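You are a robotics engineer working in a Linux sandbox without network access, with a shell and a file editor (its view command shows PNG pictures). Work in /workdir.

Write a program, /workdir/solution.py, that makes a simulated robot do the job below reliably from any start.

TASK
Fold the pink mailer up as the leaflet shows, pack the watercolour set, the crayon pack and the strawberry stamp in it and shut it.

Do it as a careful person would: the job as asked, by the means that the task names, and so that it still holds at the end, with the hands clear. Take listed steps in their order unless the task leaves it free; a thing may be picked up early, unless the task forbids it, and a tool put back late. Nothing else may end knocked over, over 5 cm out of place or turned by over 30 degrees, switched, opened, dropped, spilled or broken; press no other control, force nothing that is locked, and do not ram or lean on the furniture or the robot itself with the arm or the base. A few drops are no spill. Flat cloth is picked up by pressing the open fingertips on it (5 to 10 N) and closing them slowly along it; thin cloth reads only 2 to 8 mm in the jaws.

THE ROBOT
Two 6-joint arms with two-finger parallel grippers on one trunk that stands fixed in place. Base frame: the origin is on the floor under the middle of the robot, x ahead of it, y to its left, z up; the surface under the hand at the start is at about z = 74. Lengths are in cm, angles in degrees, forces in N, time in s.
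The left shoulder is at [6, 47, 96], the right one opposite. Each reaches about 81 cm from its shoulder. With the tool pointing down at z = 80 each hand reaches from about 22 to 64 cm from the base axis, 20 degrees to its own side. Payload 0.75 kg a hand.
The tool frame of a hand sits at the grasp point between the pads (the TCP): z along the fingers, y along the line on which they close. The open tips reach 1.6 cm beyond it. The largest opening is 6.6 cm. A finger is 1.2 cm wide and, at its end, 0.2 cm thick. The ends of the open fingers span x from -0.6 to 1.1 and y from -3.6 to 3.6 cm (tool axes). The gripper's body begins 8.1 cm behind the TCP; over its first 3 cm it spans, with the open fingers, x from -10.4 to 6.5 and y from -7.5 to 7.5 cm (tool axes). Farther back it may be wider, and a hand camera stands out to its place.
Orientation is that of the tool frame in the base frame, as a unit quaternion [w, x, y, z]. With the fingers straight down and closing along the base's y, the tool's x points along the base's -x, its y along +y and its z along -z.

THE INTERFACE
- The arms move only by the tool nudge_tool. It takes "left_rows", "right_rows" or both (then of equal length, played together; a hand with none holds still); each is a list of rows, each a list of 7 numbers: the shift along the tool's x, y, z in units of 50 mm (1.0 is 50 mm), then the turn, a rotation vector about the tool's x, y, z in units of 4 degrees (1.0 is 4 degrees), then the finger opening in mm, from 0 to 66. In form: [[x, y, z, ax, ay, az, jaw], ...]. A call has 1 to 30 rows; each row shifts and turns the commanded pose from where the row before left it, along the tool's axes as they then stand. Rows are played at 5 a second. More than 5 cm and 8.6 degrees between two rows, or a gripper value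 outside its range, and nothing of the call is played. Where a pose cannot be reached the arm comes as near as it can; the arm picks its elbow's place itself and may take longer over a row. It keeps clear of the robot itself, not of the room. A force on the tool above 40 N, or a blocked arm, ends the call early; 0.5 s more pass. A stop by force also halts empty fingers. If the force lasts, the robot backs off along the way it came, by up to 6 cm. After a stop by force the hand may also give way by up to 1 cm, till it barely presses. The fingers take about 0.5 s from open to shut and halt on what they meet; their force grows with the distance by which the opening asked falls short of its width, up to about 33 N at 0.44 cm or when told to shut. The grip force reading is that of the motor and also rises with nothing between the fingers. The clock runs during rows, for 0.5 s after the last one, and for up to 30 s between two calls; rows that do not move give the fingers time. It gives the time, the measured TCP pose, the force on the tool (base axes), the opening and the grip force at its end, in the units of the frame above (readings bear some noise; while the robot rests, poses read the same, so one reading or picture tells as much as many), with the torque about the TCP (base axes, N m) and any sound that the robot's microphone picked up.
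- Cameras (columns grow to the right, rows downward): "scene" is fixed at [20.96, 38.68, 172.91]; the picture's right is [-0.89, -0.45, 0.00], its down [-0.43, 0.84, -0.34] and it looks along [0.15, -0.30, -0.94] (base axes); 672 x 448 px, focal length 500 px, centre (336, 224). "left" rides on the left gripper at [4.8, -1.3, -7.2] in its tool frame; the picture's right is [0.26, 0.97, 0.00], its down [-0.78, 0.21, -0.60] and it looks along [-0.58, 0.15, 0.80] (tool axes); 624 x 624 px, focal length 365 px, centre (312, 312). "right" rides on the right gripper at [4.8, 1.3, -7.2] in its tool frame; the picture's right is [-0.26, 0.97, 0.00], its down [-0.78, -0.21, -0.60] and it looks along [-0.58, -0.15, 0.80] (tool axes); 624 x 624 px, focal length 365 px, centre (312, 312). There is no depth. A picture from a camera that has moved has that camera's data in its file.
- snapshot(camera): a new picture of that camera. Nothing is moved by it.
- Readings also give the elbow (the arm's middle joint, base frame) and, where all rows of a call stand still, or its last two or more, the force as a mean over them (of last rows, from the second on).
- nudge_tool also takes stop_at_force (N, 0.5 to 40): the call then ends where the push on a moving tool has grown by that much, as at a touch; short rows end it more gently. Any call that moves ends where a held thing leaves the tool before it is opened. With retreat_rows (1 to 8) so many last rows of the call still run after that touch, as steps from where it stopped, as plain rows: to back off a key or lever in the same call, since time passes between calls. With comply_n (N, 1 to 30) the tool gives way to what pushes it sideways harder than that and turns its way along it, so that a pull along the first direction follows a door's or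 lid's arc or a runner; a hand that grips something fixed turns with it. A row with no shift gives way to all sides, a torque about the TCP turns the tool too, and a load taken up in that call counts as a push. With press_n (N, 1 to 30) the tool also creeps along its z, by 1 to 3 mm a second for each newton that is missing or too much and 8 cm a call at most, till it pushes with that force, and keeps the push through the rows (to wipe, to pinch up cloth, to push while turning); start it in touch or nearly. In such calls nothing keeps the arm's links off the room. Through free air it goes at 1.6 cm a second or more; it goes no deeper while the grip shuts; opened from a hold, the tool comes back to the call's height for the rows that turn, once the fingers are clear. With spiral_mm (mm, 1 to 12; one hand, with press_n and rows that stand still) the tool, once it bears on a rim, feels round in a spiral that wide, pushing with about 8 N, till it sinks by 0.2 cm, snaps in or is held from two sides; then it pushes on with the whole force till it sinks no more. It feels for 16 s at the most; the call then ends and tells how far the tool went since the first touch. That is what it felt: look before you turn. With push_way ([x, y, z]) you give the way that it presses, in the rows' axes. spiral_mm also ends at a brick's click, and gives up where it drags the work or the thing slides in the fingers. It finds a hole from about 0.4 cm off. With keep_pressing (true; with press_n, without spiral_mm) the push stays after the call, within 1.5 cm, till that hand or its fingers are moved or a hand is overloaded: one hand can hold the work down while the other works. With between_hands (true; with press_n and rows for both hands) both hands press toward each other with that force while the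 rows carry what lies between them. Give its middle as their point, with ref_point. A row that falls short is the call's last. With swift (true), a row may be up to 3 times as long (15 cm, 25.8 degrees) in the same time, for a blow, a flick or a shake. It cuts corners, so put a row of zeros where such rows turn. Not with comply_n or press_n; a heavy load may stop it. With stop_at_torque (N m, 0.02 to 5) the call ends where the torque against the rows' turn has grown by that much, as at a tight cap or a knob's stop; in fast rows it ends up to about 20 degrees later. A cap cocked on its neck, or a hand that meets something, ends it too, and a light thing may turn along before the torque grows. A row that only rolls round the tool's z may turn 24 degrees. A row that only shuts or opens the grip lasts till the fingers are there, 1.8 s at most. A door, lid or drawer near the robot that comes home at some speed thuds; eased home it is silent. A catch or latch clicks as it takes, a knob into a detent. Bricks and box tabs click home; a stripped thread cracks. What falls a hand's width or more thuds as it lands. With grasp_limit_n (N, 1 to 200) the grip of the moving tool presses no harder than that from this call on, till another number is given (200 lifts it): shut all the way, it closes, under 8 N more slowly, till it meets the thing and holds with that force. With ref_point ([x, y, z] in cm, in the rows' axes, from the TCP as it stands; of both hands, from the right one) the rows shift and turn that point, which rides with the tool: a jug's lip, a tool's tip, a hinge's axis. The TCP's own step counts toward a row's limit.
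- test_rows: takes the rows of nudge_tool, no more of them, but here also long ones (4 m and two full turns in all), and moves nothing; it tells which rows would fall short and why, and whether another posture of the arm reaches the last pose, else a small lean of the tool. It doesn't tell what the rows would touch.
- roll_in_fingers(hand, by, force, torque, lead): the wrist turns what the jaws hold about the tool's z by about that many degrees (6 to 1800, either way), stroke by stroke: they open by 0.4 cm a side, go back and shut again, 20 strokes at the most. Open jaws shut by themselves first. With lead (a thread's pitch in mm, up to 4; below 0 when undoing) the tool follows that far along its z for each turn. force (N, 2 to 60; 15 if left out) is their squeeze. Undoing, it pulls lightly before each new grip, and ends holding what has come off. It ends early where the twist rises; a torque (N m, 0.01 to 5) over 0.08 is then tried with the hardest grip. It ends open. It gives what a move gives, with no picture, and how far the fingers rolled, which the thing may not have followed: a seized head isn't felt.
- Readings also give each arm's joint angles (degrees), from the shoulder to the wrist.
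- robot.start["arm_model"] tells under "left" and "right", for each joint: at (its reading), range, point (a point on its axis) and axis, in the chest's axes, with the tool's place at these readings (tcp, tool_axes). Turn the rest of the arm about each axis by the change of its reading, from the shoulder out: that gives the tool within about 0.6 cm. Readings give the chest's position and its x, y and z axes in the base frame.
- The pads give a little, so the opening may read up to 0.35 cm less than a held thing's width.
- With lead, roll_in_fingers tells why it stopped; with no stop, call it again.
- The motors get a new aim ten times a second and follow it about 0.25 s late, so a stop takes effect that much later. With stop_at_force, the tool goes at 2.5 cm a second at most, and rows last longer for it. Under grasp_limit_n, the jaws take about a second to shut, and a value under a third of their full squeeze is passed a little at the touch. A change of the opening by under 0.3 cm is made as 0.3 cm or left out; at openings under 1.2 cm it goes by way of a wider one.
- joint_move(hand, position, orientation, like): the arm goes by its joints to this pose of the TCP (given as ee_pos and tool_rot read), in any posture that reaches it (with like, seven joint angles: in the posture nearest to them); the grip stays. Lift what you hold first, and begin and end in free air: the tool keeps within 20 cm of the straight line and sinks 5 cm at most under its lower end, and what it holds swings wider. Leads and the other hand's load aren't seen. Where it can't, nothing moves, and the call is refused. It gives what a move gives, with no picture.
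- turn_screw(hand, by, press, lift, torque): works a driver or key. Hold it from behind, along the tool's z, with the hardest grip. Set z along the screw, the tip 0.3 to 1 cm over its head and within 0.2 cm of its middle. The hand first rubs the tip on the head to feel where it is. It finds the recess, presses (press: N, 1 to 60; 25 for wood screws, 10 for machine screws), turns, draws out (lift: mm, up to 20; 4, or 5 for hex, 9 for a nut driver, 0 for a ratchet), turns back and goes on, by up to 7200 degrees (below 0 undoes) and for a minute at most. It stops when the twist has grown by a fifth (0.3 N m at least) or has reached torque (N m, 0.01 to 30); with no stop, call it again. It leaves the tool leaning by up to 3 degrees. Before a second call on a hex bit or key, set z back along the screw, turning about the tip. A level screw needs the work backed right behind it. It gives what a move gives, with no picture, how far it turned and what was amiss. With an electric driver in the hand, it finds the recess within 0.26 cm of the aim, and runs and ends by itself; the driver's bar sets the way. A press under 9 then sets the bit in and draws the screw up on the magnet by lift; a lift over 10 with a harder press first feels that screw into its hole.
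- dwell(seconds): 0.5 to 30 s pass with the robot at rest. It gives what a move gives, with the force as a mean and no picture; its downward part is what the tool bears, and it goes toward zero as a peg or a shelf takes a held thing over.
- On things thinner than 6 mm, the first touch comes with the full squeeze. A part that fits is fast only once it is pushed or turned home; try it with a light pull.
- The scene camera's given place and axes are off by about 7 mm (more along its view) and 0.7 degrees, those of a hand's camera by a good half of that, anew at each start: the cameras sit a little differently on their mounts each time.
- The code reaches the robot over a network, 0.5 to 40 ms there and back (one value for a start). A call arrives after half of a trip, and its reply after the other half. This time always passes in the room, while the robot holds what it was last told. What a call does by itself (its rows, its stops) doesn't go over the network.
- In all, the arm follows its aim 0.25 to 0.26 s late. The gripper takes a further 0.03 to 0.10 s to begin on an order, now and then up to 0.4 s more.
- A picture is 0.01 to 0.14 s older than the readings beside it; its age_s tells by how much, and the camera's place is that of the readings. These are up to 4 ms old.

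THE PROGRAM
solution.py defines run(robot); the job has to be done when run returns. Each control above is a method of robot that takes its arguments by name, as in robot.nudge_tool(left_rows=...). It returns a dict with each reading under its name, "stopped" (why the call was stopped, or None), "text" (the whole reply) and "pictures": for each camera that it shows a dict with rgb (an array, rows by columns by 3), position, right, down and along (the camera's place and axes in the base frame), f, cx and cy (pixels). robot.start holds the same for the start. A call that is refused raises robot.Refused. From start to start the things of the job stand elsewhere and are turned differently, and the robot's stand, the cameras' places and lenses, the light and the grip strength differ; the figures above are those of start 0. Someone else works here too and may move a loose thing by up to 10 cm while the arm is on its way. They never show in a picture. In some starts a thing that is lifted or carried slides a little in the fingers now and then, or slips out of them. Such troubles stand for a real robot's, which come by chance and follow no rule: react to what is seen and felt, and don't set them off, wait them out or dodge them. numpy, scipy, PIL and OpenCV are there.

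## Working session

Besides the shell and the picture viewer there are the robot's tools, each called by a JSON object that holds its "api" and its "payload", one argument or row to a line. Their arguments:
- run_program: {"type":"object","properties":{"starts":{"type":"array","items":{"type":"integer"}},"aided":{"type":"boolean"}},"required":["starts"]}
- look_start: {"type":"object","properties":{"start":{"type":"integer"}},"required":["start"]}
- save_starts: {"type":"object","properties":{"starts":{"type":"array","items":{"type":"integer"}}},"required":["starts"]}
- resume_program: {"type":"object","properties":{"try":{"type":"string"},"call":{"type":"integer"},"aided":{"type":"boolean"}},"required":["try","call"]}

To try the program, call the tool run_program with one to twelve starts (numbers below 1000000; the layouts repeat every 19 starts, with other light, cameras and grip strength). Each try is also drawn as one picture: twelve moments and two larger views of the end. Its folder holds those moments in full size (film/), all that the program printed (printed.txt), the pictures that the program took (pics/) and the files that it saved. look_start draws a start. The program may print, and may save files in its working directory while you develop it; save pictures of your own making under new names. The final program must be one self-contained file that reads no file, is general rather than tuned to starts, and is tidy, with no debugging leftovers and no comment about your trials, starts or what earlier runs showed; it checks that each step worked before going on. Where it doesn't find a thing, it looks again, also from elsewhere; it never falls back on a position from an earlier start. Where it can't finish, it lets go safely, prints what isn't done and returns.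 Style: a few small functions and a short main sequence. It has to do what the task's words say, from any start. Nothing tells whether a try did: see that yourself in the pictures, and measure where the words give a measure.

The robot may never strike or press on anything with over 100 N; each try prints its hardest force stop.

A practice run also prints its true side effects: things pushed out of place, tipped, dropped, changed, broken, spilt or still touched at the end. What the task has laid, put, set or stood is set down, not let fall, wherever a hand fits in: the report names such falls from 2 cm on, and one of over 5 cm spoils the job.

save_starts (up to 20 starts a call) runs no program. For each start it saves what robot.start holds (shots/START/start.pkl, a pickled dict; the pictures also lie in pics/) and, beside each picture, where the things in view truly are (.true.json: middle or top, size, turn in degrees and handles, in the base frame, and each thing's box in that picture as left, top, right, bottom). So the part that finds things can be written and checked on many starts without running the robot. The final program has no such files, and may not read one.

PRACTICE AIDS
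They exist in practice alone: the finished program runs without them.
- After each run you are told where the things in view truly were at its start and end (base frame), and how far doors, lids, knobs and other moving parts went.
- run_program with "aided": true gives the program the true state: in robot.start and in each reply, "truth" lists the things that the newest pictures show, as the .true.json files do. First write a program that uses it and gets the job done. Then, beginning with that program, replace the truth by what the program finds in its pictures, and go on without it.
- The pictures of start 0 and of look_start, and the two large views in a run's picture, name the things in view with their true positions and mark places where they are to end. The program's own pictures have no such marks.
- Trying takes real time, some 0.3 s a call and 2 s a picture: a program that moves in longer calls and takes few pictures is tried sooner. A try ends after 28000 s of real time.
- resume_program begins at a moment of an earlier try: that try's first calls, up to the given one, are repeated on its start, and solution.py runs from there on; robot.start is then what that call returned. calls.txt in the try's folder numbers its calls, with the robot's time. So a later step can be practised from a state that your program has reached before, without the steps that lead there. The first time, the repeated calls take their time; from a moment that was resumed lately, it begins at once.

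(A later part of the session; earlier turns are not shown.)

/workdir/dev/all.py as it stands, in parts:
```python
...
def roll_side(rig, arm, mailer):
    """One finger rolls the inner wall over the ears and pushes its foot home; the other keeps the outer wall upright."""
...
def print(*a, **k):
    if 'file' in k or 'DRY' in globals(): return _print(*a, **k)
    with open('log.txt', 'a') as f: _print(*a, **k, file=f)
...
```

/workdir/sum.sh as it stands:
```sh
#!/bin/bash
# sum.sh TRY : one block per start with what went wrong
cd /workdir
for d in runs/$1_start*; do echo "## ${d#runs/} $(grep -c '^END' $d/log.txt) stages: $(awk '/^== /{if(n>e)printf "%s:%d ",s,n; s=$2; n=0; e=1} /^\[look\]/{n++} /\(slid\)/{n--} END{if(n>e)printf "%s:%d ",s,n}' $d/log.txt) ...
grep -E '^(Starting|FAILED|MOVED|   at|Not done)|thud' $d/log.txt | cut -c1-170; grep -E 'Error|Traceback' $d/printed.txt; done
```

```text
truly, at the start (base frame, cm): pink mailer middle [32.9, 12.6, 74.1], turned -81.0 degrees; watercolour set middle [39.8, -30.0, 75.7], turned 59.0 degrees; pink mailer inside top [33.3, 12.7, 74.3], turned -81.0 degrees; crayon pack middle [47.5, -34.3, 75.7], turned 64.0 degrees; strawberry stamp middle [32.2, -25.7, 75.8], turned 66.0 degrees; pink mailer front wall middle [23.0, 11.0, 74.1], turned to 0.0 degrees (shut 90.0, open 0.0); pink mailer right front ear middle [25.3, -2.3, 74.1], turned to -0.0 degrees (shut 90.0, open 0.0); pink mailer right outer wall middle [35.2, -1.4, 74.1], turned to 0.0 degrees (shut 90.0, open 0.0); pink mailer right wall top middle [35.8, -5.1, 74.1], turned to 0.0 degrees (shut 90.0, open 0.0); prize board middle [39.8, -30.0, 74.4], turned 61.0 degrees; pink mailer right inner wall middle [36.4, -8.8, 74.1], turned to 0.0 degrees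 (shut 90.0, open 0.0); pink mailer back wall middle [42.9, 14.2, 74.1], turned to -0.0 degrees (shut 90.0, open 0.0); pink mailer right back ear middle [44.9, 0.9, 74.1], turned to 0.0 degrees (shut 90.0, open 0.0); pink mailer left front ear middle [21.0, 24.4, 74.1], turned to -0.0 degrees (shut 90.0, open 0.0); pink mailer left outer wall middle [30.7, 26.7, 74.1], turned to 0.0 degrees (shut 90.0, open 0.0); pink mailer left wall top middle [30.1, 30.4, 74.1], turned to 0.0 degrees (shut 90.0, open 0.0)
truly, at the end (base frame, cm): prize board middle [39.8, -30.0, 74.4], turned 61.0 degrees; pink mailer right wall top middle [39.9, -10.6, 80.9], turned to 93.2 degrees (shut 90.0, open 0.0); pink mailer left wall top middle [38.3, 10.4, 80.9], turned to 94.1 degrees (shut 90.0, open 0.0); pink mailer right outer wall middle [39.9, -10.9, 77.6], turned to 89.6 degrees (shut 90.0, open 0.0); pink mailer right inner wall middle [39.8, -10.2, 77.6], turned to 86.2 degrees (shut 90.0, open 0.0); pink mailer left outer wall middle [38.3, 10.7, 77.6], turned to 89.6 degrees (shut 90.0, open 0.0); pink mailer right lid wing middle [39.8, -9.5, 78.2], turned to 96.3 degrees (shut 90.0, open 0.0); pink mailer left inner wall middle [38.3, 10.0, 77.6], turned to 85.3 degrees (shut 90.0, open 0.0); pink mailer left lid wing middle [38.4, 9.4, 78.2], turned to 94.2 degrees (shut 90.0, open 0.0)
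truly, parts that move: pink mailer front wall turns from 90 (shut) to 0 (open) degrees: 0 at the start, 0 to 146 on the way, 89.2 at the end; pink mailer right front ear turns from 90 (shut) to 0 (open) degrees: -0 at the start, -26.1 to 140.3 on the way, 89.6 at the end; pink mailer right outer wall turns from 90 (shut) to 0 (open) degrees: 0 at the start, -2.2 to 90.4 on the way, 89.6 at the end; pink mailer right wall top turns from 90 (shut) to 0 (open) degrees: 0 at the start, -0.8 to 95 on the way, 93.2 at the end; pink mailer right inner wall turns from 90 (shut) to 0 (open) degrees: 0 at the start, 0 to 109.3 on the way, 86.2 at the end; pink mailer back wall turns from 90 (shut) to 0 (open) degrees: -0 at the start, -0 to 91.1 on the way, 91.1 at the end; pink mailer right back ear turns from 90 (shut) to 0 (open) degrees: 0 at the start, -2.9 to 141 on the way, 89.6 at the end; pink mailer left front ear turns from 90 (shut) to 0 (open) degrees: -0 at the start, -26.1 to 140.6 on the way, 89.6 at the end

start 1: the program ran to its end; ended at 1307 s after 483 calls; force stops 1, the hardest at 40 N; side effects: none; picture: runs/086_start1/film.png
truly, at the start (base frame, cm): pink mailer middle [37.8, 14.6, 74.1], turned -66.0 degrees; watercolour set middle [57.0, -29.6, 75.7], turned 93.0 degrees; pink mailer inside top [38.2, 14.8, 74.3], turned -66.0 degrees; crayon pack middle [65.7, -28.8, 75.7], turned 98.0 degrees; strawberry stamp middle [48.2, -30.4, 75.8], turned 100.0 degrees; pink mailer right front ear middle [34.1, -1.7, 74.1], turned to -0.0 degrees (shut 90.0, open 0.0); pink mailer front wall middle [28.6, 10.6, 74.1], turned to 0.0 degrees (shut 90.0, open 0.0); pink mailer right outer wall middle [43.5, 1.5, 74.1], turned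 to 0.0 degrees (shut 90.0, open 0.0); pink mailer right wall top middle [45.0, -1.9, 74.1], turned to 0.0 degrees (shut 90.0, open 0.0); pink mailer right inner wall middle [46.4, -5.3, 74.1], turned to 0.0 degrees (shut 90.0, open 0.0); pink mailer right back ear middle [52.3, 6.2, 74.1], turned to 0.0 degrees (shut 90.0, open 0.0); pink mailer back wall middle [47.0, 18.6, 74.1], turned to -0.0 degrees (shut 90.0, open 0.0); prize board middle [57.0, -29.6, 74.4], turned 95.0 degrees; pink mailer left front ear middle [23.3, 23.0, 74.1], turned to -0.0 degrees (shut 90.0, open 0.0); pink mailer left outer wall middle [32.1, 27.7, 74.1], turned to 0.0 degrees (shut 90.0, open 0.0); pink mailer left wall top middle [30.6, 31.1, 74.1], turned to 0.0 degrees (shut 90.0, open 0.0)
truly, at the end (base frame, cm): prize board middle [57.0, -29.6, 74.4], turned 95.0 degrees; pink mailer right wall top middle [39.2, -11.0, 80.9], turned to 93.4 degrees (shut 90.0, open 0.0); pink mailer left wall top middle [37.8, 10.0, 80.9], turned to 94.8 degrees (shut 90.0, open 0.0); pink mailer right outer wall middle [39.2, -11.4, 77.6], turned to 89.6 degrees (shut 90.0, open 0.0); pink mailer right inner wall middle [39.2, -10.7, 77.6], turned to 86.0 degrees (shut 90.0, open 0.0); pink mailer right lid wing middle [39.1, -10.0, 78.2], turned to 94.9 degrees (shut 90.0, open 0.0); pink mailer left outer wall middle [37.8, 10.3, 77.6], turned to 89.6 degrees (shut 90.0, open 0.0); pink mailer left inner wall middle [37.8, 9.6, 77.5], turned to 84.6 degrees (shut 90.0, open 0.0); pink mailer left lid wing middle [37.9, 9.0, 78.2], turned to 93.5 degrees (shut 90.0, open 0.0)
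truly, parts that move: pink mailer right front ear turns from 90 (shut) to 0 (open) degrees: -0 at the start, -21.7 to 140.9 on the way, 89.6 at the end; pink mailer front wall turns from 90 (shut) to 0 (open) degrees: 0 at the start, 0 to 144.4 on the way, 89.2 at the end; pink mailer right outer wall turns from 90 (shut) to 0 (open) degrees: 0 at the start, -4.2 to 90.4 on the way, 89.6 at the end; pink mailer right wall top turns from 90 (shut) to 0 (open) degrees: 0 at the start, -0.9 to 97.6 on the way, 93.4 at the end; pink mailer right inner wall turns from 90 (shut) to 0 (open) degrees: 0 at the start, 0 to 110 on the way, 86 at the end; pink mailer right back ear turns from 90 (shut) to 0 (open) degrees: 0 at the start, -5.9 to 138.7 on the way, 89.6 at the end; pink mailer back wall turns from 90 (shut) to 0 (open) degrees: -0 at the start, -0.1 to 91.1 on the way, 91.1 at the end; pink mailer left front ear turns from 90 (shut) to 0 (open) degrees: -0 at the start, -21.7 to 141.3 on the way, 89.6 at the end

start 2: the program ran to its end; ended at 788 s after 282 calls; force stops 1, the hardest at 44 N; side effects: none; picture: runs/086_start2/film.png
truly, at the start (base frame, cm): pink mailer middle [32.1, 14.5, 74.1], turned -81.0 degrees; watercolour set middle [49.9, -26.8, 75.7], turned -75.0 degrees; pink mailer inside top [32.5, 14.5, 74.3], turned -81.0 degrees; crayon pack middle [41.5, -29.5, 75.7], turned -70.0 degrees; strawberry stamp middle [58.3, -24.2, 75.8], turned -68.0 degrees; pink mailer right inner wall middle [35.4, -6.9, 74.1], turned to 0.0 degrees (shut 90.0, open 0.0); pink mailer right outer wall middle [34.3, 0.4, 74.1], turned to 0.0 degrees (shut 90.0, open 0.0); pink mailer back wall middle [42.1, 16.0, 74.1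], turned to -0.0 degrees (shut 90.0, open 0.0); prize board middle [49.9, -26.8, 74.4], turned -73.0 degrees; pink mailer right back ear middle [44.0, 2.6, 74.1], turned to 0.0 degrees (shut 90.0, open 0.0); pink mailer front wall middle [22.2, 13.0, 74.1], turned to 0.0 degrees (shut 90.0, open 0.0); pink mailer right wall top middle [34.8, -3.3, 74.1], turned to 0.0 degrees (shut 90.0, open 0.0); pink mailer right front ear middle [24.4, -0.4, 74.1], turned to -0.0 degrees (shut 90.0, open 0.0); pink mailer left outer wall middle [30.0, 28.6, 74.1], turned to 0.0 degrees (shut 90.0, open 0.0); pink mailer lid middle [51.9, 17.5, 74.1], turned to 0.0 degrees (shut 90.0, open 0.0); pink mailer right lid wing middle [53.8, 5.4, 74.1], turned to 0.0 degrees (shut 90.0, open 0.0)
truly, at the end (base frame, cm): pink mailer middle [35.8, 12.1, 74.1], turned -100.0 degrees; watercolour set middle [49.9, -26.8, 75.7], turned -75.0 degrees; pink mailer inside top [36.2, 12.0, 74.3], turned -100.0 degrees; crayon pack middle [41.5, -29.5, 75.7], turned -70.0 degrees; strawberry stamp middle [58.3, -24.2, 75.8], turned -68.0 degrees; pink mailer left lid wing middle [44.2, 23.0, 87.6], turned to -5.3 degrees (shut 90.0, open 0.0); pink mailer left inner wall middle [39.5, 33.4, 74.2], turned to -0.1 degrees (shut 90.0, open 0.0); pink mailer left wall top middle [38.9, 29.8, 74.2], turned to 0.7 degrees (shut 90.0, open 0.0); pink mailer tuck flap middle [41.1, 11.1, 96.9], turned to 0.1 degrees (shut 90.0, open 0.0); pink mailer left front ear middle [33.9, 23.5, 77.6], turned to 81.9 degrees (shut 90.0, open 0.0); pink mailer left back ear middle [41.3, 22.2, 77.5], turned to 81.9 degrees (shut 90.0, open 0.0); pink mailer left outer wall middle [38.3, 26.1, 74.1], turned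 to -0.0 degrees (shut 90.0, open 0.0); prize board middle [49.9, -26.8, 74.4], turned -73.0 degrees; pink mailer lid middle [41.9, 11.0, 87.4], turned to 5.5 degrees (shut 90.0, open 0.0); pink mailer front wall middle [29.1, 13.2, 77.5], turned to 87.3 degrees (shut 90.0, open 0.0); pink mailer back wall middle [42.4, 10.9, 77.6], turned to 89.4 degrees (shut 90.0, open 0.0)
truly, parts that move: pink mailer right inner wall turns from 90 (shut) to 0 (open) degrees: 0 at the start, 0 to 111.4 on the way, 102.9 at the end; pink mailer right outer wall turns from 90 (shut) to 0 (open) degrees: 0 at the start, -1.4 to 90.4 on the way, 89.7 at the end; pink mailer back wall turns from 90 (shut) to 0 (open) degrees: -0 at the start, -0.1 to 91.2 on the way, 89.4 at the end; pink mailer right back ear turns from 90 (shut) to 0 (open) degrees: 0 at the start, -4 to 142.4 on the way, 89.6 at the end; pink mailer front wall turns from 90 (shut) to 0 (open) degrees: 0 at the start, 0 to 145.7 on the way, 87.3 at the end; pink mailer right wall top turns from 90 (shut) to 0 (open) degrees: 0 at the start, -0.9 to 85.7 on the way, 76.2 at the end; pink mailer right front ear turns from 90 (shut) to 0 (open) degrees: -0 at the start, -25.3 to 141.5 on the way, 89.6 at the end; pink mailer left outer wall turns from 90 (shut) to 0 (open) degrees: 0 at the start, -0.1 to 1.6 on the way, -0 at the end
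```

```bash
cd /workdir; ./sum.sh 086
```

```text
## 086_start1 1 stages: 0:2 2:2 7:2 10:2 13:2 14:2 16:2  #483 t=1306 x=38.9 y=-0.5 yaw=3 lid=89 tuck=90 Lw=94 Rw=96 e=0.97
Starting over: stopped in row 16 (left hand): the force on the tool passed its limit at 40 N (the readings are from after the stop); the commanded pose is now the measure
   at ['kink_flap:968', 'pry:854', 'move:283', '_play2:1472'] 218
## 086_start12 1 stages: 0:2 10:3 13:2 15:2 16:2  #477 t=1268 x=38.6(!39.1) y=-0.3 yaw=3 lid=89 tuck=90 Lw=88 Rw=92 e=0.91
Starting over: stopped in row 8 (left hand): the force on the tool passed its limit at 40 N (the readings are from after the stop); the commanded pose is now the measured
   at ['kink_flap:968', 'pry:854', 'move:283', '_play2:1472'] 260
## 086_start13 0 stages: 0:2 10:2 13:2 14:8  #422 t=1058 x=31.8 y=-0.4 yaw=24 e=0.99
Starting over: stopped in row 9 (right hand): the force on the tool passed its limit at 44 N (the readings are from after the stop); the commanded pose is now the measure
   at ['pick:1154', 'drag_closer:1145', 'move:283', '_play2:1472'] 327
FAILED Trouble("the crayon pack can't be packed") ['steps:1518', 'pack:1239'] 422
## 086_start14 0 stages: 0:2 9:4  #290 t=808 x=35.6 y=10.7 yaw=-6 front=86 back=78 lid=7 Lfe=95(!83) Lbe=94(!80) Rfe=85 Rbe=85 Ro=43 Rt=52 Ri=63 e=
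Starting over: the right hand can't reach [32.4 -2.9 82. ]
   at ['roll_side:1023', 'move:278'] 257
Starting over: the right hand can't reach [32.5 -2.6 82. ]
   at ['roll_side:1023', 'move:278'] 270
Starting over: the right hand can't reach [32.4 -2.6 82. ]
   at ['roll_side:1023', 'move:278'] 283
FAILED Trouble("roll side with the right hand doesn't work") ['steps:1518', 'fold:1348'] 290
## 086_start15 1 stages: 0:2 10:2 13:2 16:2  #451 t=1220 x=39.0 y=-0.2 yaw=4 lid=89 tuck=90 Lw=93 Rw=95 e=0.89
## 086_start16 0 stages: 0:2 10:2 13:2 15:2  #390 t=1027 x=41.0(!40.4) y=15.1(!15.7) yaw=22 lid=40 e=0.95
MOVED [37.9 14.4 20.3] [32.3 -0.9 26.3]
Starting over: the right hand can't reach [41.4  1.7 87.6]
   at ['bring:820', 'carry:786', 'grip_wall:779', 'take_hold:740', 'approach:290', 'move:278'] 391
FAILED Trouble("the right hand can't reach [38.7 14.1 88. ]") ['steps:1518', 'pack:1234', 'packed:1212', 'approach:289', 'reach:221'] 394
## 086_start17 1 stages: 0:2 10:2 13:2 16:2  #444 t=1217 x=39.4 y=-0.3 yaw=5 lid=89 tuck=90 Lw=95 Rw=99 e=0.92
## 086_start2 0 stages: 0:2 9:4  #281 t=786 x=36.3(!35.8) y=12.1 yaw=-10 front=88 back=91 Lfe=91(!82) Lbe=85 Lw=-6 Rfe=81 Rbe=82 Ro=89 Rt=67 Ri=54
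Starting over: the right hand can't reach [32.6 -1.7 82. ]
   at ['roll_side:1023', 'move:278'] 248
Starting over: the right hand can't reach [32.6 -1.5 82. ]
   at ['roll_side:1023', 'move:278'] 261
Starting over: the right hand can't reach [32.4 -1.5 82. ]
   at ['roll_side:1023', 'move:278'] 274
FAILED Trouble("roll side with the right hand doesn't work") ['steps:1518', 'fold:1348'] 281
## 086_start3 0 stages: 0:2 10:2 13:2 15:2  #390 t=1030 x=41.2 y=14.9(!15.5) yaw=29 lid=43 Lw=-8 e=0.91
MOVED [38.  13.1 24.2] [32.7 -0.8 24.2]
Starting over: the right hand can't reach [42.   0.9 88.3]
   at ['bring:820', 'carry:786', 'grip_wall:779', 'take_hold:740', 'approach:290', 'move:278'] 391
FAILED Trouble("the right hand can't reach [39.1 13.7 88. ]") ['steps:1518', 'pack:1234', 'packed:1212', 'approach:289', 'reach:221'] 394
## 086_start4 0 stages: 0:3 9:4  #395 t=1028 x=32.7(!32.2) y=12.1 yaw=-15 front=85 back=72 lid=7 Lfe=90(!81) Lbe=85 Rfe=7 Rbe=87 Ro=47 Rt=32 Ri=-1
Starting over: stopped in row 9 (right hand): the force on the tool passed its limit at 40 N (the readings are from after the stop); the commanded pose is now the measure
   at ['roll_side:1029', 'move:283', '_play2:1472'] 242
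MOVED [ 36.7  17.7 -10.9] [35.7 11.6 -4.9]
Starting over: the mailer doesn't slide into place
   at [] 293
Starting over: the mailer doesn't slide into place
   at [] 342
Starting over: the mailer doesn't slide into place
   at [] 391
FAILED Trouble("roll side with the right hand doesn't work") ['steps:1518', 'fold:1348'] 395
## 086_start5 0 stages: 0:2 2:2 10:2 13:2 14:2 15:8  #514 t=1240 x=32.4 y=-1.1 yaw=25 lid=6 e=0.93
Starting over: the crayon pack isn't in view
   at ['pick:1151'] 375
Starting over: the right hand can't reach [ 60.7 -28.1  83.1]
   at ['pick:1165', 'move:278'] 394
Starting over: the right hand can't reach [ 60.8 -28.   83.2]
   at ['pick:1165', 'move:278'] 410
Starting over: the right hand can't reach [ 60.7 -28.1  83.1]
   at ['pick:1165', 'move:278'] 426
Starting over: the right hand can't reach [ 60.7 -28.1  83.1]
   at ['pick:1165', 'move:278'] 442
Starting over: the right hand can't reach [ 60.7 -28.1  83.1]
   at ['pick:1165', 'move:278'] 458
Starting over: the right hand can't reach [ 60.7 -28.1  83.1]
   at ['pick:1165', 'move:278'] 474
Starting over: the right hand can't reach [ 60.7 -28.1  83.1]
   at ['pick:1165', 'move:278'] 490
Starting over: the right hand can't reach [ 60.7 -28.1  83.1]
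   at ['pick:1165', 'move:278'] 506
FAILED Trouble("the strawberry stamp can't be packed") ['steps:1518', 'pack:1239'] 514
## 086_start6 1 stages: 0:2 10:2 13:2 15:2 16:2  #447 t=1193 x=38.8 y=-0.3 yaw=5 lid=88 tuck=90 Lw=97 Rw=90 e=0.92
```

```bash
cd /workdir; for s in 14 2 4; do echo "#### $s"; sed -n '/^== 8/,$p' runs/086_start$s/log.txt | grep -v aligned | cut -c1-210 | head -22; done
```

```text
#### 14
== 8 lift_flap from call 213
[look] #222 t=645 x=35.6 y=11.9 yaw=-6 front=74 back=71 lid=6 Lfe=87 Lbe=86 Rfe=85 Rbe=84 Ro=41 Ri=16 e=0.98
== 9 roll_side from call 222
[low] #232 x=35.4 y=11.8 yaw=-6 front=82 back=88 lid=7 Lfe=86 Lbe=86 Rfe=89 Rbe=90 Ro=89 Rt=63 Ri=92
  () r miss [0.1 0.2 0.2] 1deg F [-11. -20.   4.] w 3.76
[squeezed] #234 x=35.6 y=11.8 yaw=-6 front=83 back=88 lid=8 Lfe=86 Lbe=86 Rfe=90 Rbe=90 Ro=90 Rt=62 Ri=118
  () r miss [ 0.1  0.1 -0.1] 1deg F [14. 27. -8.] w 0.82
[seated] #236 x=35.6 y=11.5 yaw=-6 front=84 back=89 lid=8 Lfe=83 Lbe=82 Rfe=90 Rbe=90 Ro=90 Rt=64 Ri=116
  () r miss [-0.1 -0.1 -0.6] 0deg F [-5. -6. 21.] w 0.89
[squeezed] #239 x=35.6 y=11.6 yaw=-6 front=84 back=90 lid=8 Lfe=84 Lbe=82 Rfe=90 Rbe=90 Ro=90 Rt=61 Ri=119
  () r miss [ 0.3 -0.1 -0.4] 0deg F [ -0.   1. -10.] w 0.82
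[seated] #241 x=35.6 y=11.3 yaw=-6 front=84 back=90 lid=8 Lfe=81 Lbe=79 Rfe=90 Rbe=90 Ro=90 Rt=64 Ri=116
  () r miss [ 0.2 -0.3 -0.6] 0deg F [ 7. 15. 31.] w 0.89
[squeezed] #244 x=35.7 y=11.4 yaw=-6 front=84 back=90 lid=8 Lfe=82 Lbe=80 Rfe=90 Rbe=90 Ro=90 Rt=60 Ri=120
  () r miss [ 0.6 -0.2 -0.4] 0deg F [ 12.  23. -10.] w 0.82
STOP stopped in row 10 (right hand): the force on the tool passed its limit at 43 N (the readin [-1.9  1.6  1.8] [-2.8 -7.6 -0.1]
[seated] #248 x=35.6 y=11.3 yaw=-6 front=84 back=91 lid=8 Lfe=80 Lbe=77 Rfe=90 Rbe=90 Ro=90 Rt=62 Ri=117
  () r miss [0. 0. 0.] 0deg F [ 6. 10. -2.] w 0.86
[look] #254 t=710 x=35.7 y=10.4 yaw=-6 front=87 back=88 lid=7 Lfe=88(!80) Lbe=86(!73) Rfe=85 Rbe=84 Ro=51 Rt=51 Ri=52 e=0.87
Starting over: the right hand can't reach [32.4 -2.9 82. ]
   at ['roll_side:1023', 'move:278'] 257
[trouble] #258 x=35.5 y=10.5 yaw=-6 front=84 back=87 lid=8 Lfe=80 Lbe=73 Rfe=83 Rbe=84 Ro=51 Rt=35 Ri=71
#### 2
== 8 lift_flap from call 204
[look] #213 t=616 x=35.5 y=11.7 yaw=-4 front=76 back=71 Lfe=86 Lbe=83 Rfe=89 Rbe=84 Ro=42 Ri=11 e=1.00
== 9 roll_side from call 213
[low] #223 x=35.3 y=11.8 yaw=-4 front=84 back=88 lid=5 Lfe=85 Lbe=84 Rfe=90 Rbe=90 Ro=90 Rt=86 Ri=66
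  () r miss [0.1 0.3 0.3] 1deg F [ -9. -17.   4.] w 3.93
[squeezed] #225 x=35.4 y=11.9 yaw=-5 front=84 back=88 lid=5 Lfe=87 Lbe=86 Rfe=90 Rbe=90 Ro=90 Rt=69 Ri=111
  () r miss [0.1 0.2 0. ] 0deg F [ 9. 20. -3.] w 0.85
[seated] #227 x=35.4 y=11.9 yaw=-5 front=84 back=88 lid=5 Lfe=86 Lbe=86 Rfe=90 Rbe=90 Ro=90 Rt=73 Ri=107
  () r miss [0.  0.1 0.1] 1deg F [ 2.  6. 24.] w 0.85
[squeezed] #230 x=35.4 y=11.8 yaw=-5 front=85 back=88 lid=6 Lfe=86 Lbe=85 Rfe=90 Rbe=90 Ro=90 Rt=73 Ri=107
  () r miss [0.2 0.1 0.1] 0deg F [ 8. 14. -2.] w 0.83
[seated] #232 x=35.3 y=11.6 yaw=-5 front=86 back=89 lid=5 Lfe=83 Lbe=82 Rfe=90 Rbe=90 Ro=90 Rt=78 Ri=102
  () r miss [ 0.  -0.2 -0.5] 0deg F [ 7. 13. 33.] w 0.9
[squeezed] #235 x=35.4 y=11.7 yaw=-5 front=86 back=89 lid=5 Lfe=85 Lbe=84 Rfe=90 Rbe=90 Ro=90 Rt=77 Ri=104
  () r miss [ 0.3 -0.  -0.2] 0deg F [ 2.  4. -8.] w 0.83
STOP stopped in row 11 (right hand): the force on the tool passed its limit at 44 N (the readin [ 0.  -0.3  1.7] [-4.2 -8.4 -0.8]
[seated] #239 x=35.4 y=11.6 yaw=-5 front=86 back=88 lid=6 Lfe=83 Lbe=81 Rfe=90 Rbe=90 Ro=90 Rt=78 Ri=102
  () r miss [-0. -0.  0.] 0deg F [ 4.  7. -2.] w 0.87
[look] #245 t=686 x=35.6 y=11.6 yaw=-5 front=88 back=87 lid=6 Lfe=88(!82) Lbe=83 Rfe=89 Rbe=83 Ro=89 Rt=54 Ri=54(!102) e=0.97
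Starting over: the right hand can't reach [32.6 -1.7 82. ]
   at ['roll_side:1023', 'move:278'] 248
[trouble] #249 x=35.4 y=11.7 yaw=-5 front=85 back=88 lid=5 Lfe=82 Lbe=82 Rfe=90 Rbe=90 Ro=90 Rt=77 Ri=102
#### 4
== 8 lift_flap from call 222
[look] #231 t=661 x=35.7 y=11.6 yaw=-5 front=76 back=70 lid=7 Lfe=86(!80) Lbe=88(!81) Rfe=87 Rbe=81 Ro=36 Ri=21 e=0.99
== 9 roll_side from call 231
STOP stopped in row 9 (right hand): the force on the tool passed its limit at 40 N (the reading [0.5 1.  3. ] [ 6.9 15.3  4.5]
Starting over: stopped in row 9 (right hand): the force on the tool passed its limit at 40 N (the readings are from after the stop); the commanded pose is now the measured one
   at ['roll_side:1029', 'move:283', '_play2:1472'] 242
[trouble] #243 x=36.1 y=15.2 yaw=-9 front=90 back=91 Lfe=122 Lbe=114 Rfe=90 Rbe=90 Rw=-9 Ro=90 Ri=15
MOVED [ 36.7  17.7 -10.9] [35.7 11.6 -4.9]
[look] #248 t=699 x=36.5(!35.8) y=18.6 yaw=-11 front=85 back=76 lid=9 Lfe=86(!81) Lbe=89(!81) Rfe=87 Rbe=82 Ro=46 Rt=33 Ri=-14 e=0.96
  (slid) l miss [ 0.2 -0.2  0. ] 0deg F [-8.  8. 18.] w 1.18 r miss [-0.4 -0.3 -0.4] 1deg F [ 4. 13. -2.] w 1.18
[look] #257 t=723 x=33.2(!32.6) y=12.4 yaw=-15 front=85 back=74 lid=6 Lfe=87(!81) Lbe=90(!81) Rfe=84 Rbe=83 Ro=42 Rt=41 Ri=-17 e=0.96
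  (slid) l miss [-0.1  0.   0. ] 0deg F [11.  2. 12.] w 1.26 r miss [-1.2  0.1 -0.5] 1deg F [-15.  -3.  15.] w 1.01
[look] #266 t=744 x=32.9(!32.0) y=12.3 yaw=-14 front=82 back=76 lid=5 Lfe=89(!81) Lbe=87(!81) Rfe=81 Rbe=83 Ro=59 Rt=44 Ri=-22 e=0.96
  (slid) l miss [-0.1  0.2  0. ] 0deg F [-9.  8. 20.] w 1.18 r miss [-0.7 -0.1 -0.4] 1deg F [-8. -2.  8.] w 0.99
[look] #275 t=766 x=32.9(!32.1) y=12.4 yaw=-14 front=82 back=77 lid=3 Lfe=93(!81) Lbe=88(!81) Rfe=69 Rbe=83 Ro=66 Rt=42 Ri=-24 e=0.95
  (slid) l miss [ 0.   0.1 -0. ] 0deg F [-4.  6. 17.] w 1.15 r miss [-0.7  0.  -0.4] 1deg F [-12.  -4.  13.] w 1.01
[look] #284 t=788 x=33.0(!32.1) y=12.2 yaw=-15 front=82 back=78 lid=2 Lfe=94(!81) Lbe=88(!81) Rfe=51 Rbe=84 Ro=64 Rt=45 Ri=-26 e=0.94
  (slid) l miss [0.1 0.2 0. ] 1deg F [ 8.  3. 17.] w 1.24 r miss [-1.2  0.2 -0.4] 1deg F [-16.  -7.  18.] w 0.94
[look] #293 t=809 x=32.8(!32.0) y=12.3 yaw=-15 front=82 back=76 lid=5 Lfe=92(!81) Lbe=89(!81) Rfe=27 Rbe=84 Ro=69 Rt=44 Ri=-27 e=0.94
Starting over: the mailer doesn't slide into place
   at [] 293
[trouble] #294 x=32.0 y=12.7 yaw=-15 front=84 back=74 lid=7 Lfe=81 Lbe=81
```

```bash
cd /workdir; for s in 3 16; do echo "#### $s"; sed -n '/^== 15/,$p' runs/086_start$s/log.txt | grep -v aligned | cut -c1-170 | head -16; done; echo "### 13";  sed -n '/^== 14/,$p' runs/086_start13/log.txt | grep -v aligned | cut -c1-170 | head -16; echo "### 5";  sed -n '/^== 14/,$p' runs/086_start5/log.txt | grep -v aligned | cut -c1-170 | head -34
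```

```text
#### 3
== 15 strawberry stamp from call 348
find strawberry stamp [ 35.3 -30.   76.7] 40 0.72
inspect [ 35.21 -29.88  76.7 ] 30 0.99
  (around) r miss [-0.1  0.1 -0.1] 1deg F [3. 2. 6.] w 6.59
width 4.41
in hand 0.0 4.41
  (down) r miss [0.1 0.2 1.1] 1deg F [-3. -7. 15.] w 4.4
packed [-0.3  8.9  2.1] 0.94
    watercolour set [-0.3  2.7  1.1] 0.0 0
    crayon pack [-0.5 -4.2  1.1] 5.0 0
    strawberry stamp [-1.6  7.1  2. ] -2.0 26
[look] #373 t=1000 x=32.7 y=-0.8(!-0.3) yaw=24 lid=9 e=0.99
find strawberry stamp [28.3  5.  76.7] 10 0.63
inspect [28.33  5.   76.7 ] 0 0
packed [-5.   9.9  2.1] 0.13
    watercolour set [15.4 13.3  1.1] 5.0 0
#### 16
== 15 strawberry stamp from call 348
find strawberry stamp [ 44.  -27.3  76.7] 40 0.66
inspect [ 44.25 -27.33  76.7 ] 60 0.95
  (around) r miss [ 0.  -0.   0.1] 0deg F [3. 2. 4.] w 6.61
width 4.38
in hand 0.0 4.38
  (down) r miss [0.2 0.2 0.9] 1deg F [-3. -6. 12.] w 4.41
packed [-1.3  8.8  2.1] 0.92
    watercolour set [-0.6  2.8  1.1] 1.0 0
    crayon pack [-0.6 -3.9  1.1] 3.0 0
    strawberry stamp [-2.5  7.   2. ] -90.0 27
[look] #373 t=996 x=32.3(!31.8) y=-0.9 yaw=26 lid=6 e=0.95
find strawberry stamp [28.   4.3 76.7] 10 0.57
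inspect [28.62  2.83 76.7 ] 36 0.03
packed [-4.5  9.4  2.1] 0.14
    watercolour set [15.8 13.2  1.1] -3.0 0
### 13
== 14 crayon pack from call 321
find crayon pack [ 23.3 -32.7  76.6] 80 0.65
STOP stopped in row 9 (right hand): the force on the tool passed its limit at 44 N (the reading [-1.8 -0.2 -2.2] [ 0.6 -0.9  6.3]
Starting over: stopped in row 9 (right hand): the force on the tool passed its limit at 44 N (the readings are from after the stop); the commanded pose is now the measure
   at ['pick:1154', 'drag_closer:1145', 'move:283', '_play2:1472'] 327
[trouble] #328 x=31.9 y=0.0 yaw=25 lid=4
[look] #334 t=912 x=31.8 y=-0.4 yaw=24 e=1.00
find crayon pack [ 23.  -32.7  76.6] 90 0.65
[look] #344 t=935 x=31.8 y=-0.5(!0.0) yaw=25 e=0.98
find crayon pack [ 29.3 -31.3  76.6] 80 0.64
inspect [ 29.46 -30.83  76.6 ] 78 0.03
[look] #357 t=955 x=31.8 y=-0.3 yaw=25 e=0.99
find crayon pack [ 29.3 -31.3  76.6] 80 0.64
inspect [ 29.33 -30.71  76.6 ] 81 0.11
[look] #370 t=976 x=31.8 y=-0.4 yaw=25 e=0.99
find crayon pack [ 29.3 -31.3  76.6] 80 0.64
### 5
== 14 crayon pack from call 332
find crayon pack [ 43.3 -30.3  76.6] 100 0.68
inspect [ 43.21 -30.46  76.6 ] 99 0.93
  (around) r miss [-0.   0.  -0.1] 1deg F [4. 2. 5.] w 6.6
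width 5.31
in hand 0.0 5.31
  (down) r miss [-0.  -0.1  0.1] 1deg F [3. 5. 6.] w 5.31
packed [-1.9 -5.5  2. ] 0.37
    watercolour set [-0.6  1.3  1.1] 1.0 0
    crayon pack [ 0.6 -5.5  1.1] 0.0 0
    strawberry stamp [ 14.8 -37.6   1.8] 76.0 0
[look] #359 t=979 x=32.4 y=-1.2 yaw=25 lid=6 e=0.97
find crayon pack [32.7 -6.3 76.6] 30 0.26
find crayon pack [ 36.  -49.   76.6] 130 0.04
find crayon pack [73.3  1.  76.6] 30 0.02
find crayon pack [ 48.7 -55.   76.6] 130 0.03
find crayon pack [ 48.7 -43.3  76.6] 130 0.04
find crayon pack [34.  -3.  76.6] 140 0.14
Starting over: the crayon pack isn't in view
   at ['pick:1151'] 375
[trouble] #376 x=32.8 y=-0.8 yaw=26 lid=5
packed [ 0.3 -4.6  2. ] 0.41
    watercolour set [-0.5  2.2  1.1] 1.0 0
    crayon pack [ 0.7 -4.5  1.1] -0.0 0
    strawberry stamp [ 14.6 -36.7   1.8] 76.0 0
[look] #386 t=1019 x=32.3(!32.8) y=-1.2 yaw=25 lid=6 e=0.97
== 15 strawberry stamp from call 386
find strawberry stamp [ 60.  -28.7  76.7] 40 0.58
inspect [ 60.62 -28.79  76.7 ] 69 0.9
Starting over: the right hand can't reach [ 60.7 -28.1  83.1]
   at ['pick:1165', 'move:278'] 394
[trouble] #395 x=32.8 y=-0.8 yaw=26 lid=5
[look] #402 t=1047 x=32.4 y=-1.1 yaw=25 lid=6 e=0.91
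find strawberry stamp [ 60.  -28.7  76.7] 40 0.57
```

```bash
cd /workdir; for d in runs/085_start* runs/086_start*; do python3 - $d <<'E'
import sys,re
t=open(sys.argv[1]+'/log.txt').read()
out=sys.argv[1][5:].ljust(12)
for st,S in (('9','R'),('12','L')):
    m=re.search(r'(\[look\][^\n]*)\n== %s roll_side.*?(?=\n== |\Z)'%st,t,re.S)
    if not m: continue
    b=m.group(0)
    def g(line,*ks): return '/'.join((re.search(r' %s=(-?\d+)'%k,line) or [0,'-'])[1] for k in ks)
    low=re.search(r'\[low\].*',b); sq=re.search(r'\[squeezed\].*',b); se=re.search(r'\[seated\].*',b)
    if not (low and se): out+=f' {S}: nolow '; continue
    first=b[:se.end()]
    out+=f" | {S} pre {g(m.group(1),'front','back')} low {g(low[0],'front','back',S+'t',S+'i')} sq {g(sq[0],'front','back',S+'t',S+'i')} seat {g(se[0],'front','back',S+'t',S+'i')} c{first.count('SOUND')}{b.count('SOUND')}"
print(out)
E
done; grep -h SOUND runs/086_start1/log.txt
```

```text
085_start0   | R pre 76/72 low 89/88/98/54 sq 89/88/71/109 seat 89/88/82/98 c11 | L pre -/- low -/-/99/57 sq -/-/70/110 seat -/-/83/97 c11
085_start12  | R pre 75/71 low 85/88/96/57 sq 85/88/70/110 seat 85/88/83/98 c11 | L pre -/- low -/-/98/55 sq -/-/72/108 seat -/-/84/97 c11
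085_start13  | R pre 74/71 low 74/77/4/18 sq 74/77/14/50 seat 75/76/67/42 c00
085_start14  R: nolow 
085_start3   | R pre 75/71 low 74/77/4/21 sq 74/77/14/56 seat 80/74/56/53 c00
085_start4   R: nolow 
085_start5   R: nolow 
085_start6   | R pre 72/70 low 73/73/4/21 sq 73/73/14/56 seat 77/72/58/52 c00
085_start8   | R pre 76/70 low 85/87/92/60 sq 85/87/71/109 seat 85/87/81/99 c11 | L pre -/- low -/-/98/52 sq -/-/72/108 seat -/-/84/97 c11
085_start9   | R pre 76/72 low 86/88/99/53 sq 86/88/71/109 seat 87/88/84/96 c11 | L pre -/- low -/-/98/56 sq -/-/71/109 seat -/-/82/99 c11
086_start1   | R pre 76/74 low 86/87/98/54 sq 86/87/70/110 seat 87/88/83/97 c11 | L pre -/- low -/-/98/56 sq -/-/70/110 seat -/-/85/95 c11
086_start12  | R pre 74/71 low 85/89/95/58 sq 85/89/71/109 seat 86/90/82/98 c11 | L pre -/- low -/-/98/54 sq -/-/71/109 seat -/-/82/98 c11
086_start13  | R pre 74/71 low 86/88/98/56 sq 86/88/72/108 seat 88/89/83/97 c11 | L pre -/- low -/-/98/55 sq -/-/73/107 seat -/-/83/97 c11
086_start14  | R pre 74/71 low 82/88/63/92 sq 83/88/62/118 seat 84/89/64/116 c00
086_start15  | R pre 75/71 low 86/87/98/53 sq 86/87/70/110 seat 87/87/80/100 c11 | L pre -/- low -/-/98/56 sq -/-/72/108 seat -/-/81/99 c11
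086_start16  | R pre 74/72 low 85/87/95/57 sq 85/87/70/110 seat 86/88/83/98 c11 | L pre -/- low -/-/100/52 sq -/-/70/110 seat -/-/81/99 c11
086_start17  | R pre 76/72 low 85/86/93/59 sq 85/86/71/109 seat 86/87/83/98 c11 | L pre -/- low -/-/98/55 sq -/-/72/109 seat -/-/81/99 c11
086_start2   | R pre 76/71 low 84/88/86/66 sq 84/88/69/111 seat 84/88/73/107 c00
086_start3   | R pre 75/71 low 84/88/69/86 sq 84/88/68/112 seat 84/88/83/98 c11 | L pre -/- low -/-/99/53 sq -/-/71/109 seat -/-/82/99 c11
086_start4   R: nolow 
086_start5   | R pre 75/72 low 86/88/98/53 sq 86/87/71/109 seat 87/88/83/98 c11 | L pre -/- low -/-/99/52 sq -/-/73/108 seat -/-/85/96 c11
086_start6   | R pre 73/70 low 86/88/98/54 sq 86/88/71/109 seat 87/89/84/96 c11 | L pre -/- low -/-/99/53 sq -/-/71/109 seat -/-/84/97 c11
  SOUND 258 heard: click, click
  SOUND 309 heard: click, click
```

```bash
cd /workdir; for s in 3 16 6 15 17; do echo "#### $s"; sed -n '/^== 13/,/^== 16/p' runs/086_start$s/log.txt | grep -E '^(==|packed|    [wcs]|\[look|  \(down|in hand)' | cut -c1-110 | head -24; done; ls runs/086_start13/pics | tail -30 | head -14
```

```text
#### 3
== 13 watercolour set from call 288
[look] #292 t=831 x=32.2 y=-0.0 yaw=26 lid=8 e=0.99
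in hand 0.2 4.9
  (down) r miss [0.2 0.1 0.7] 0deg F [-4. -9. 13.] w 4.9
packed [-0.6  1.   1.9] 0.82
    watercolour set [-0.4  1.3  1.1] 1.0 0
    crayon pack [ -2.8 -44.2   1.7] 26.0 0
    strawberry stamp [ -9.6 -28.    1.8] 28.0 0
[look] #321 t=895 x=32.2 y=-0.0(!0.5) yaw=25 lid=9 e=0.98
== 14 crayon pack from call 321
in hand 0.0 5.4
  (down) r miss [-0.  -0.1  0.3] 0deg F [ 2.  4. 10.] w 5.4
packed [-0.3 -5.4  2. ] 0.54
    watercolour set [-0.2  1.5  1.1] -0.0 0
    crayon pack [-0.1 -5.4  1.1] 5.0 0
    strawberry stamp [ -9.3 -28.1   1.8] 29.0 0
[look] #348 t=951 x=32.9 y=-0.9(!-0.4) yaw=25 lid=9 e=0.98
== 15 strawberry stamp from call 348
in hand 0.0 4.41
  (down) r miss [0.1 0.2 1.1] 1deg F [-3. -7. 15.] w 4.4
packed [-0.3  8.9  2.1] 0.94
    watercolour set [-0.3  2.7  1.1] 0.0 0
    crayon pack [-0.5 -4.2  1.1] 5.0 0
    strawberry stamp [-1.6  7.1  2. ] -2.0 26
#### 16
== 13 watercolour set from call 288
[look] #292 t=828 x=32.3(!31.7) y=0.1 yaw=25 lid=8 e=0.92
in hand 0.0 4.9
  (down) r miss [-0.1 -0.2  0. ] 0deg F [-4. -8.  4.] w 4.9
packed [-0.5  0.9  1.9] 0.88
    watercolour set [-0.5  1.6  1.1] 2.0 0
    crayon pack [-16.3 -21.1   1.7] 65.0 0
    strawberry stamp [ -0.8 -29.3   1.8] 67.0 0
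[look] #321 t=891 x=32.2 y=-0.1 yaw=26 e=0.95
== 14 crayon pack from call 321
in hand 0.0 5.34
  (down) r miss [ 0.  -0.1 -0. ] 0deg F [1. 4. 4.] w 5.34
packed [-0.3 -5.6  2. ] 0.74
    watercolour set [-0.4  1.9  1.1] 1.0 0
    crayon pack [-0.4 -5.   1.1] 2.0 0
    strawberry stamp [ -0.8 -29.2   1.8] 66.0 0
[look] #348 t=944 x=32.6(!32.1) y=-0.9 yaw=26 lid=6 e=0.97
== 15 strawberry stamp from call 348
in hand 0.0 4.38
  (down) r miss [0.2 0.2 0.9] 1deg F [-3. -6. 12.] w 4.41
packed [-1.3  8.8  2.1] 0.92
    watercolour set [-0.6  2.8  1.1] 1.0 0
    crayon pack [-0.6 -3.9  1.1] 3.0 0
    strawberry stamp [-2.5  7.   2. ] -90.0 27
#### 6
== 13 watercolour set from call 288
[look] #292 t=825 x=32.1 y=-0.4 yaw=24 lid=8 e=0.97
in hand 0.0 4.95
  (down) r miss [-0.  -0.2  0.1] 0deg F [4. 6. 7.] w 4.95
packed [-0.5  0.9  1.9] 0.87
    watercolour set [0.1 1.1 1.1] -2.0 0
    crayon pack [ -4.6 -22.4   1.7] -16.0 0
    strawberry stamp [-10.3 -39.    1.8] -14.0 0
[look] #319 t=878 x=32.1 y=-0.4 yaw=24 lid=7 e=0.98
== 14 crayon pack from call 319
in hand 0.0 5.3
  (down) r miss [ 0.  -0.1  0.2] 1deg F [1. 2. 6.] w 5.3
packed [-0.1 -5.5  2. ] 0.81
    watercolour set [0.1 1.  1.1] -1.0 0
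    crayon pack [ 0.  -5.6  1.1] -0.0 0
    strawberry stamp [-10.4 -39.    1.8] -14.0 0
[look] #344 t=916 x=32.5 y=-1.3 yaw=24 lid=7 e=0.99
== 15 strawberry stamp from call 344
[look] #351 t=930 x=32.5 y=-0.2 yaw=24 lid=7 e=0.98
in hand 0.0 4.45
  (down) r miss [0.  0.  0.7] 0deg F [2. 5. 9.] w 4.41
packed [-1.9  6.5  2.1] 0.55
    watercolour set [0.  2.1 1.1] -1.0 0
    crayon pack [-0.2 -4.5  1.1] -1.0 0
#### 15
== 13 watercolour set from call 297
[look] #301 t=854 x=32.0 y=-0.1 yaw=25 lid=8 e=0.96
in hand 0.0 4.9
  (down) r miss [ 0.  -0.1  0. ] 0deg F [2. 4. 4.] w 4.9
packed [-0.7  1.   1.9] 0.84
    watercolour set [-0.6  1.2  1.1] 1.0 0
    crayon pack [ -8.3 -25.3   1.7] 56.0 0
    strawberry stamp [  5.9 -35.7   1.8] 58.0 0
[look] #330 t=916 x=32.2 y=-0.1 yaw=25 lid=7 e=0.97
== 14 crayon pack from call 330
in hand 0.0 5.29
  (down) r miss [ 0.2 -0.1  0. ] 0deg F [1. 2. 8.] w 5.29
packed [ 0.2 -5.6  2. ] 0.82
    watercolour set [-0.5  1.3  1.1] -0.0 0
    crayon pack [-0.  -5.5  1.1] 1.0 0
    strawberry stamp [  5.4 -35.6   1.8] 58.0 0
[look] #357 t=968 x=32.8 y=-0.9 yaw=25 lid=8 e=0.95
== 15 strawberry stamp from call 357
in hand 0.0 4.38
  (down) r miss [0.3 0.2 0.6] 1deg F [ -6. -13.  10.] w 4.39
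packed [-0.3  8.8  2.1] 0.78
    watercolour set [-0.5  2.4  1.1] -1.0 0
    crayon pack [-0.3 -4.4  1.1] -0.0 0
    strawberry stamp [-2.   6.9  2. ] -1.0 25
#### 17
== 13 watercolour set from call 290
[look] #294 t=842 x=32.3(!31.8) y=-0.1 yaw=24 lid=8 e=0.99
in hand 0.0 4.91
  (down) r miss [-0.   0.1  0.2] 0deg F [1. 1. 7.] w 4.91
packed [-0.4  1.1  1.9] 0.86
    watercolour set [-0.6  1.4  1.1] -0.0 0
    crayon pack [ -0.2 -37.5   1.7] 40.0 0
    strawberry stamp [-10.7 -23.3   1.8] 42.0 0
[look] #323 t=906 x=32.2 y=-0.2 yaw=24 lid=7 e=0.93
== 14 crayon pack from call 323
in hand 0.0 5.29
  (down) r miss [ 0.1 -0.1  0.5] 0deg F [-3. -4. 11.] w 5.29
packed [-0.1 -5.6  2. ] 0.73
    watercolour set [-0.5  1.2  1.1] -1.0 0
    crayon pack [-0.7 -5.5  1.1] -0.0 0
    strawberry stamp [-10.4 -23.3   1.8] 42.0 0
[look] #350 t=961 x=32.6 y=-1.1 yaw=24 lid=7 e=0.94
== 15 strawberry stamp from call 350
in hand 0.0 4.39
  (down) r miss [0.2 0.1 0.8] 1deg F [-1. -3. 12.] w 4.39
packed [-1.8  7.3  2.1] 0.62
    watercolour set [-0.4  2.1  1.1] -1.0 0
    crayon pack [-0.8 -4.3  1.1] 0.0 0
    strawberry stamp [-2.1  7.   1.8] -1.0 18
438_left.json
438_left.png
439_right.json
439_right.png
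440_scene.json
440_scene.png
444_right.json
444_right.png
447_right.json
447_right.png
450_scene.json
450_scene.png
451_left.json
451_left.png
```

```bash
cd /workdir; python3 - <<'E'
import cv2, glob, numpy as np
def near(d, lo, hi): return [f for f in sorted(glob.glob(f'runs/{d}/pics/*_right.png')) if lo <= int(f.split('/')[-1][:3]) <= hi]
a = near('086_start13', 345, 353); b = near('086_start5', 350, 356); print(a, b)
ims = [cv2.imread(f) for f in a[:2] + b[:1]]
cv2.imwrite('/tmp/v.png', cv2.resize(np.hstack(ims), None, fx=0.8, fy=0.8, interpolation=cv2.INTER_AREA))
E
```

```text
['runs/086_start13/pics/348_right.png', 'runs/086_start13/pics/353_right.png'] ['runs/086_start5/pics/352_right.png', 'runs/086_start5/pics/355_right.png']
```

View /tmp/v.png

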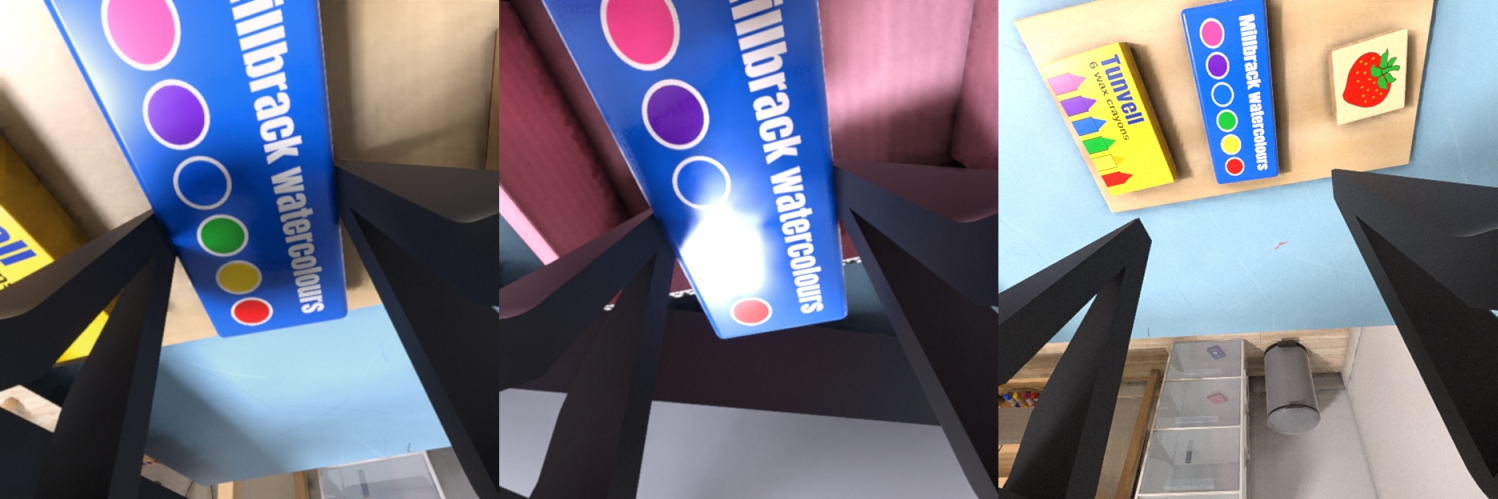

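```bash
cd /workdir; ls runs/086_start13/pics | grep right.png | tail -8 | tr '\n' ' '; echo; ls runs/086_start5/pics | grep right.png | awk -F_ '$1>352 && $1<440' | tr '\n' ' '; python3 - <<'E'
import cv2, glob, numpy as np
a = sorted(glob.glob('runs/086_start13/pics/*_right.png'))[-3:-1]
b = [f for f in sorted(glob.glob('runs/086_start5/pics/*_right.png')) if int(f.split('/')[-1][:3]) > 352]
ims = [cv2.imread(f) for f in a + b[4:5] + b[10:11]]; print(a, b[4], b[10])
cv2.imwrite('/tmp/v.png', cv2.resize(np.hstack(ims), None, fx=0.6, fy=0.6, interpolation=cv2.INTER_AREA))
E
```

```text
434_right.png 439_right.png 444_right.png 447_right.png 452_right.png 457_right.png 460_right.png 465_right.png 
355_right.png 359_right.png 364_right.png 369_right.png 375_right.png 380_right.png 383_right.png 387_right.png 392_right.png 397_right.png 403_right.png 407_right.png 410_right.png 413_right.png 416_right.png 419_right.png 425_right.png 430_right.png 435_right.png 438_right.png ['runs/086_start13/pics/457_right.png', 'runs/086_start13/pics/460_right.png'] runs/086_start5/pics/375_right.png runs/086_start5/pics/403_right.png
```

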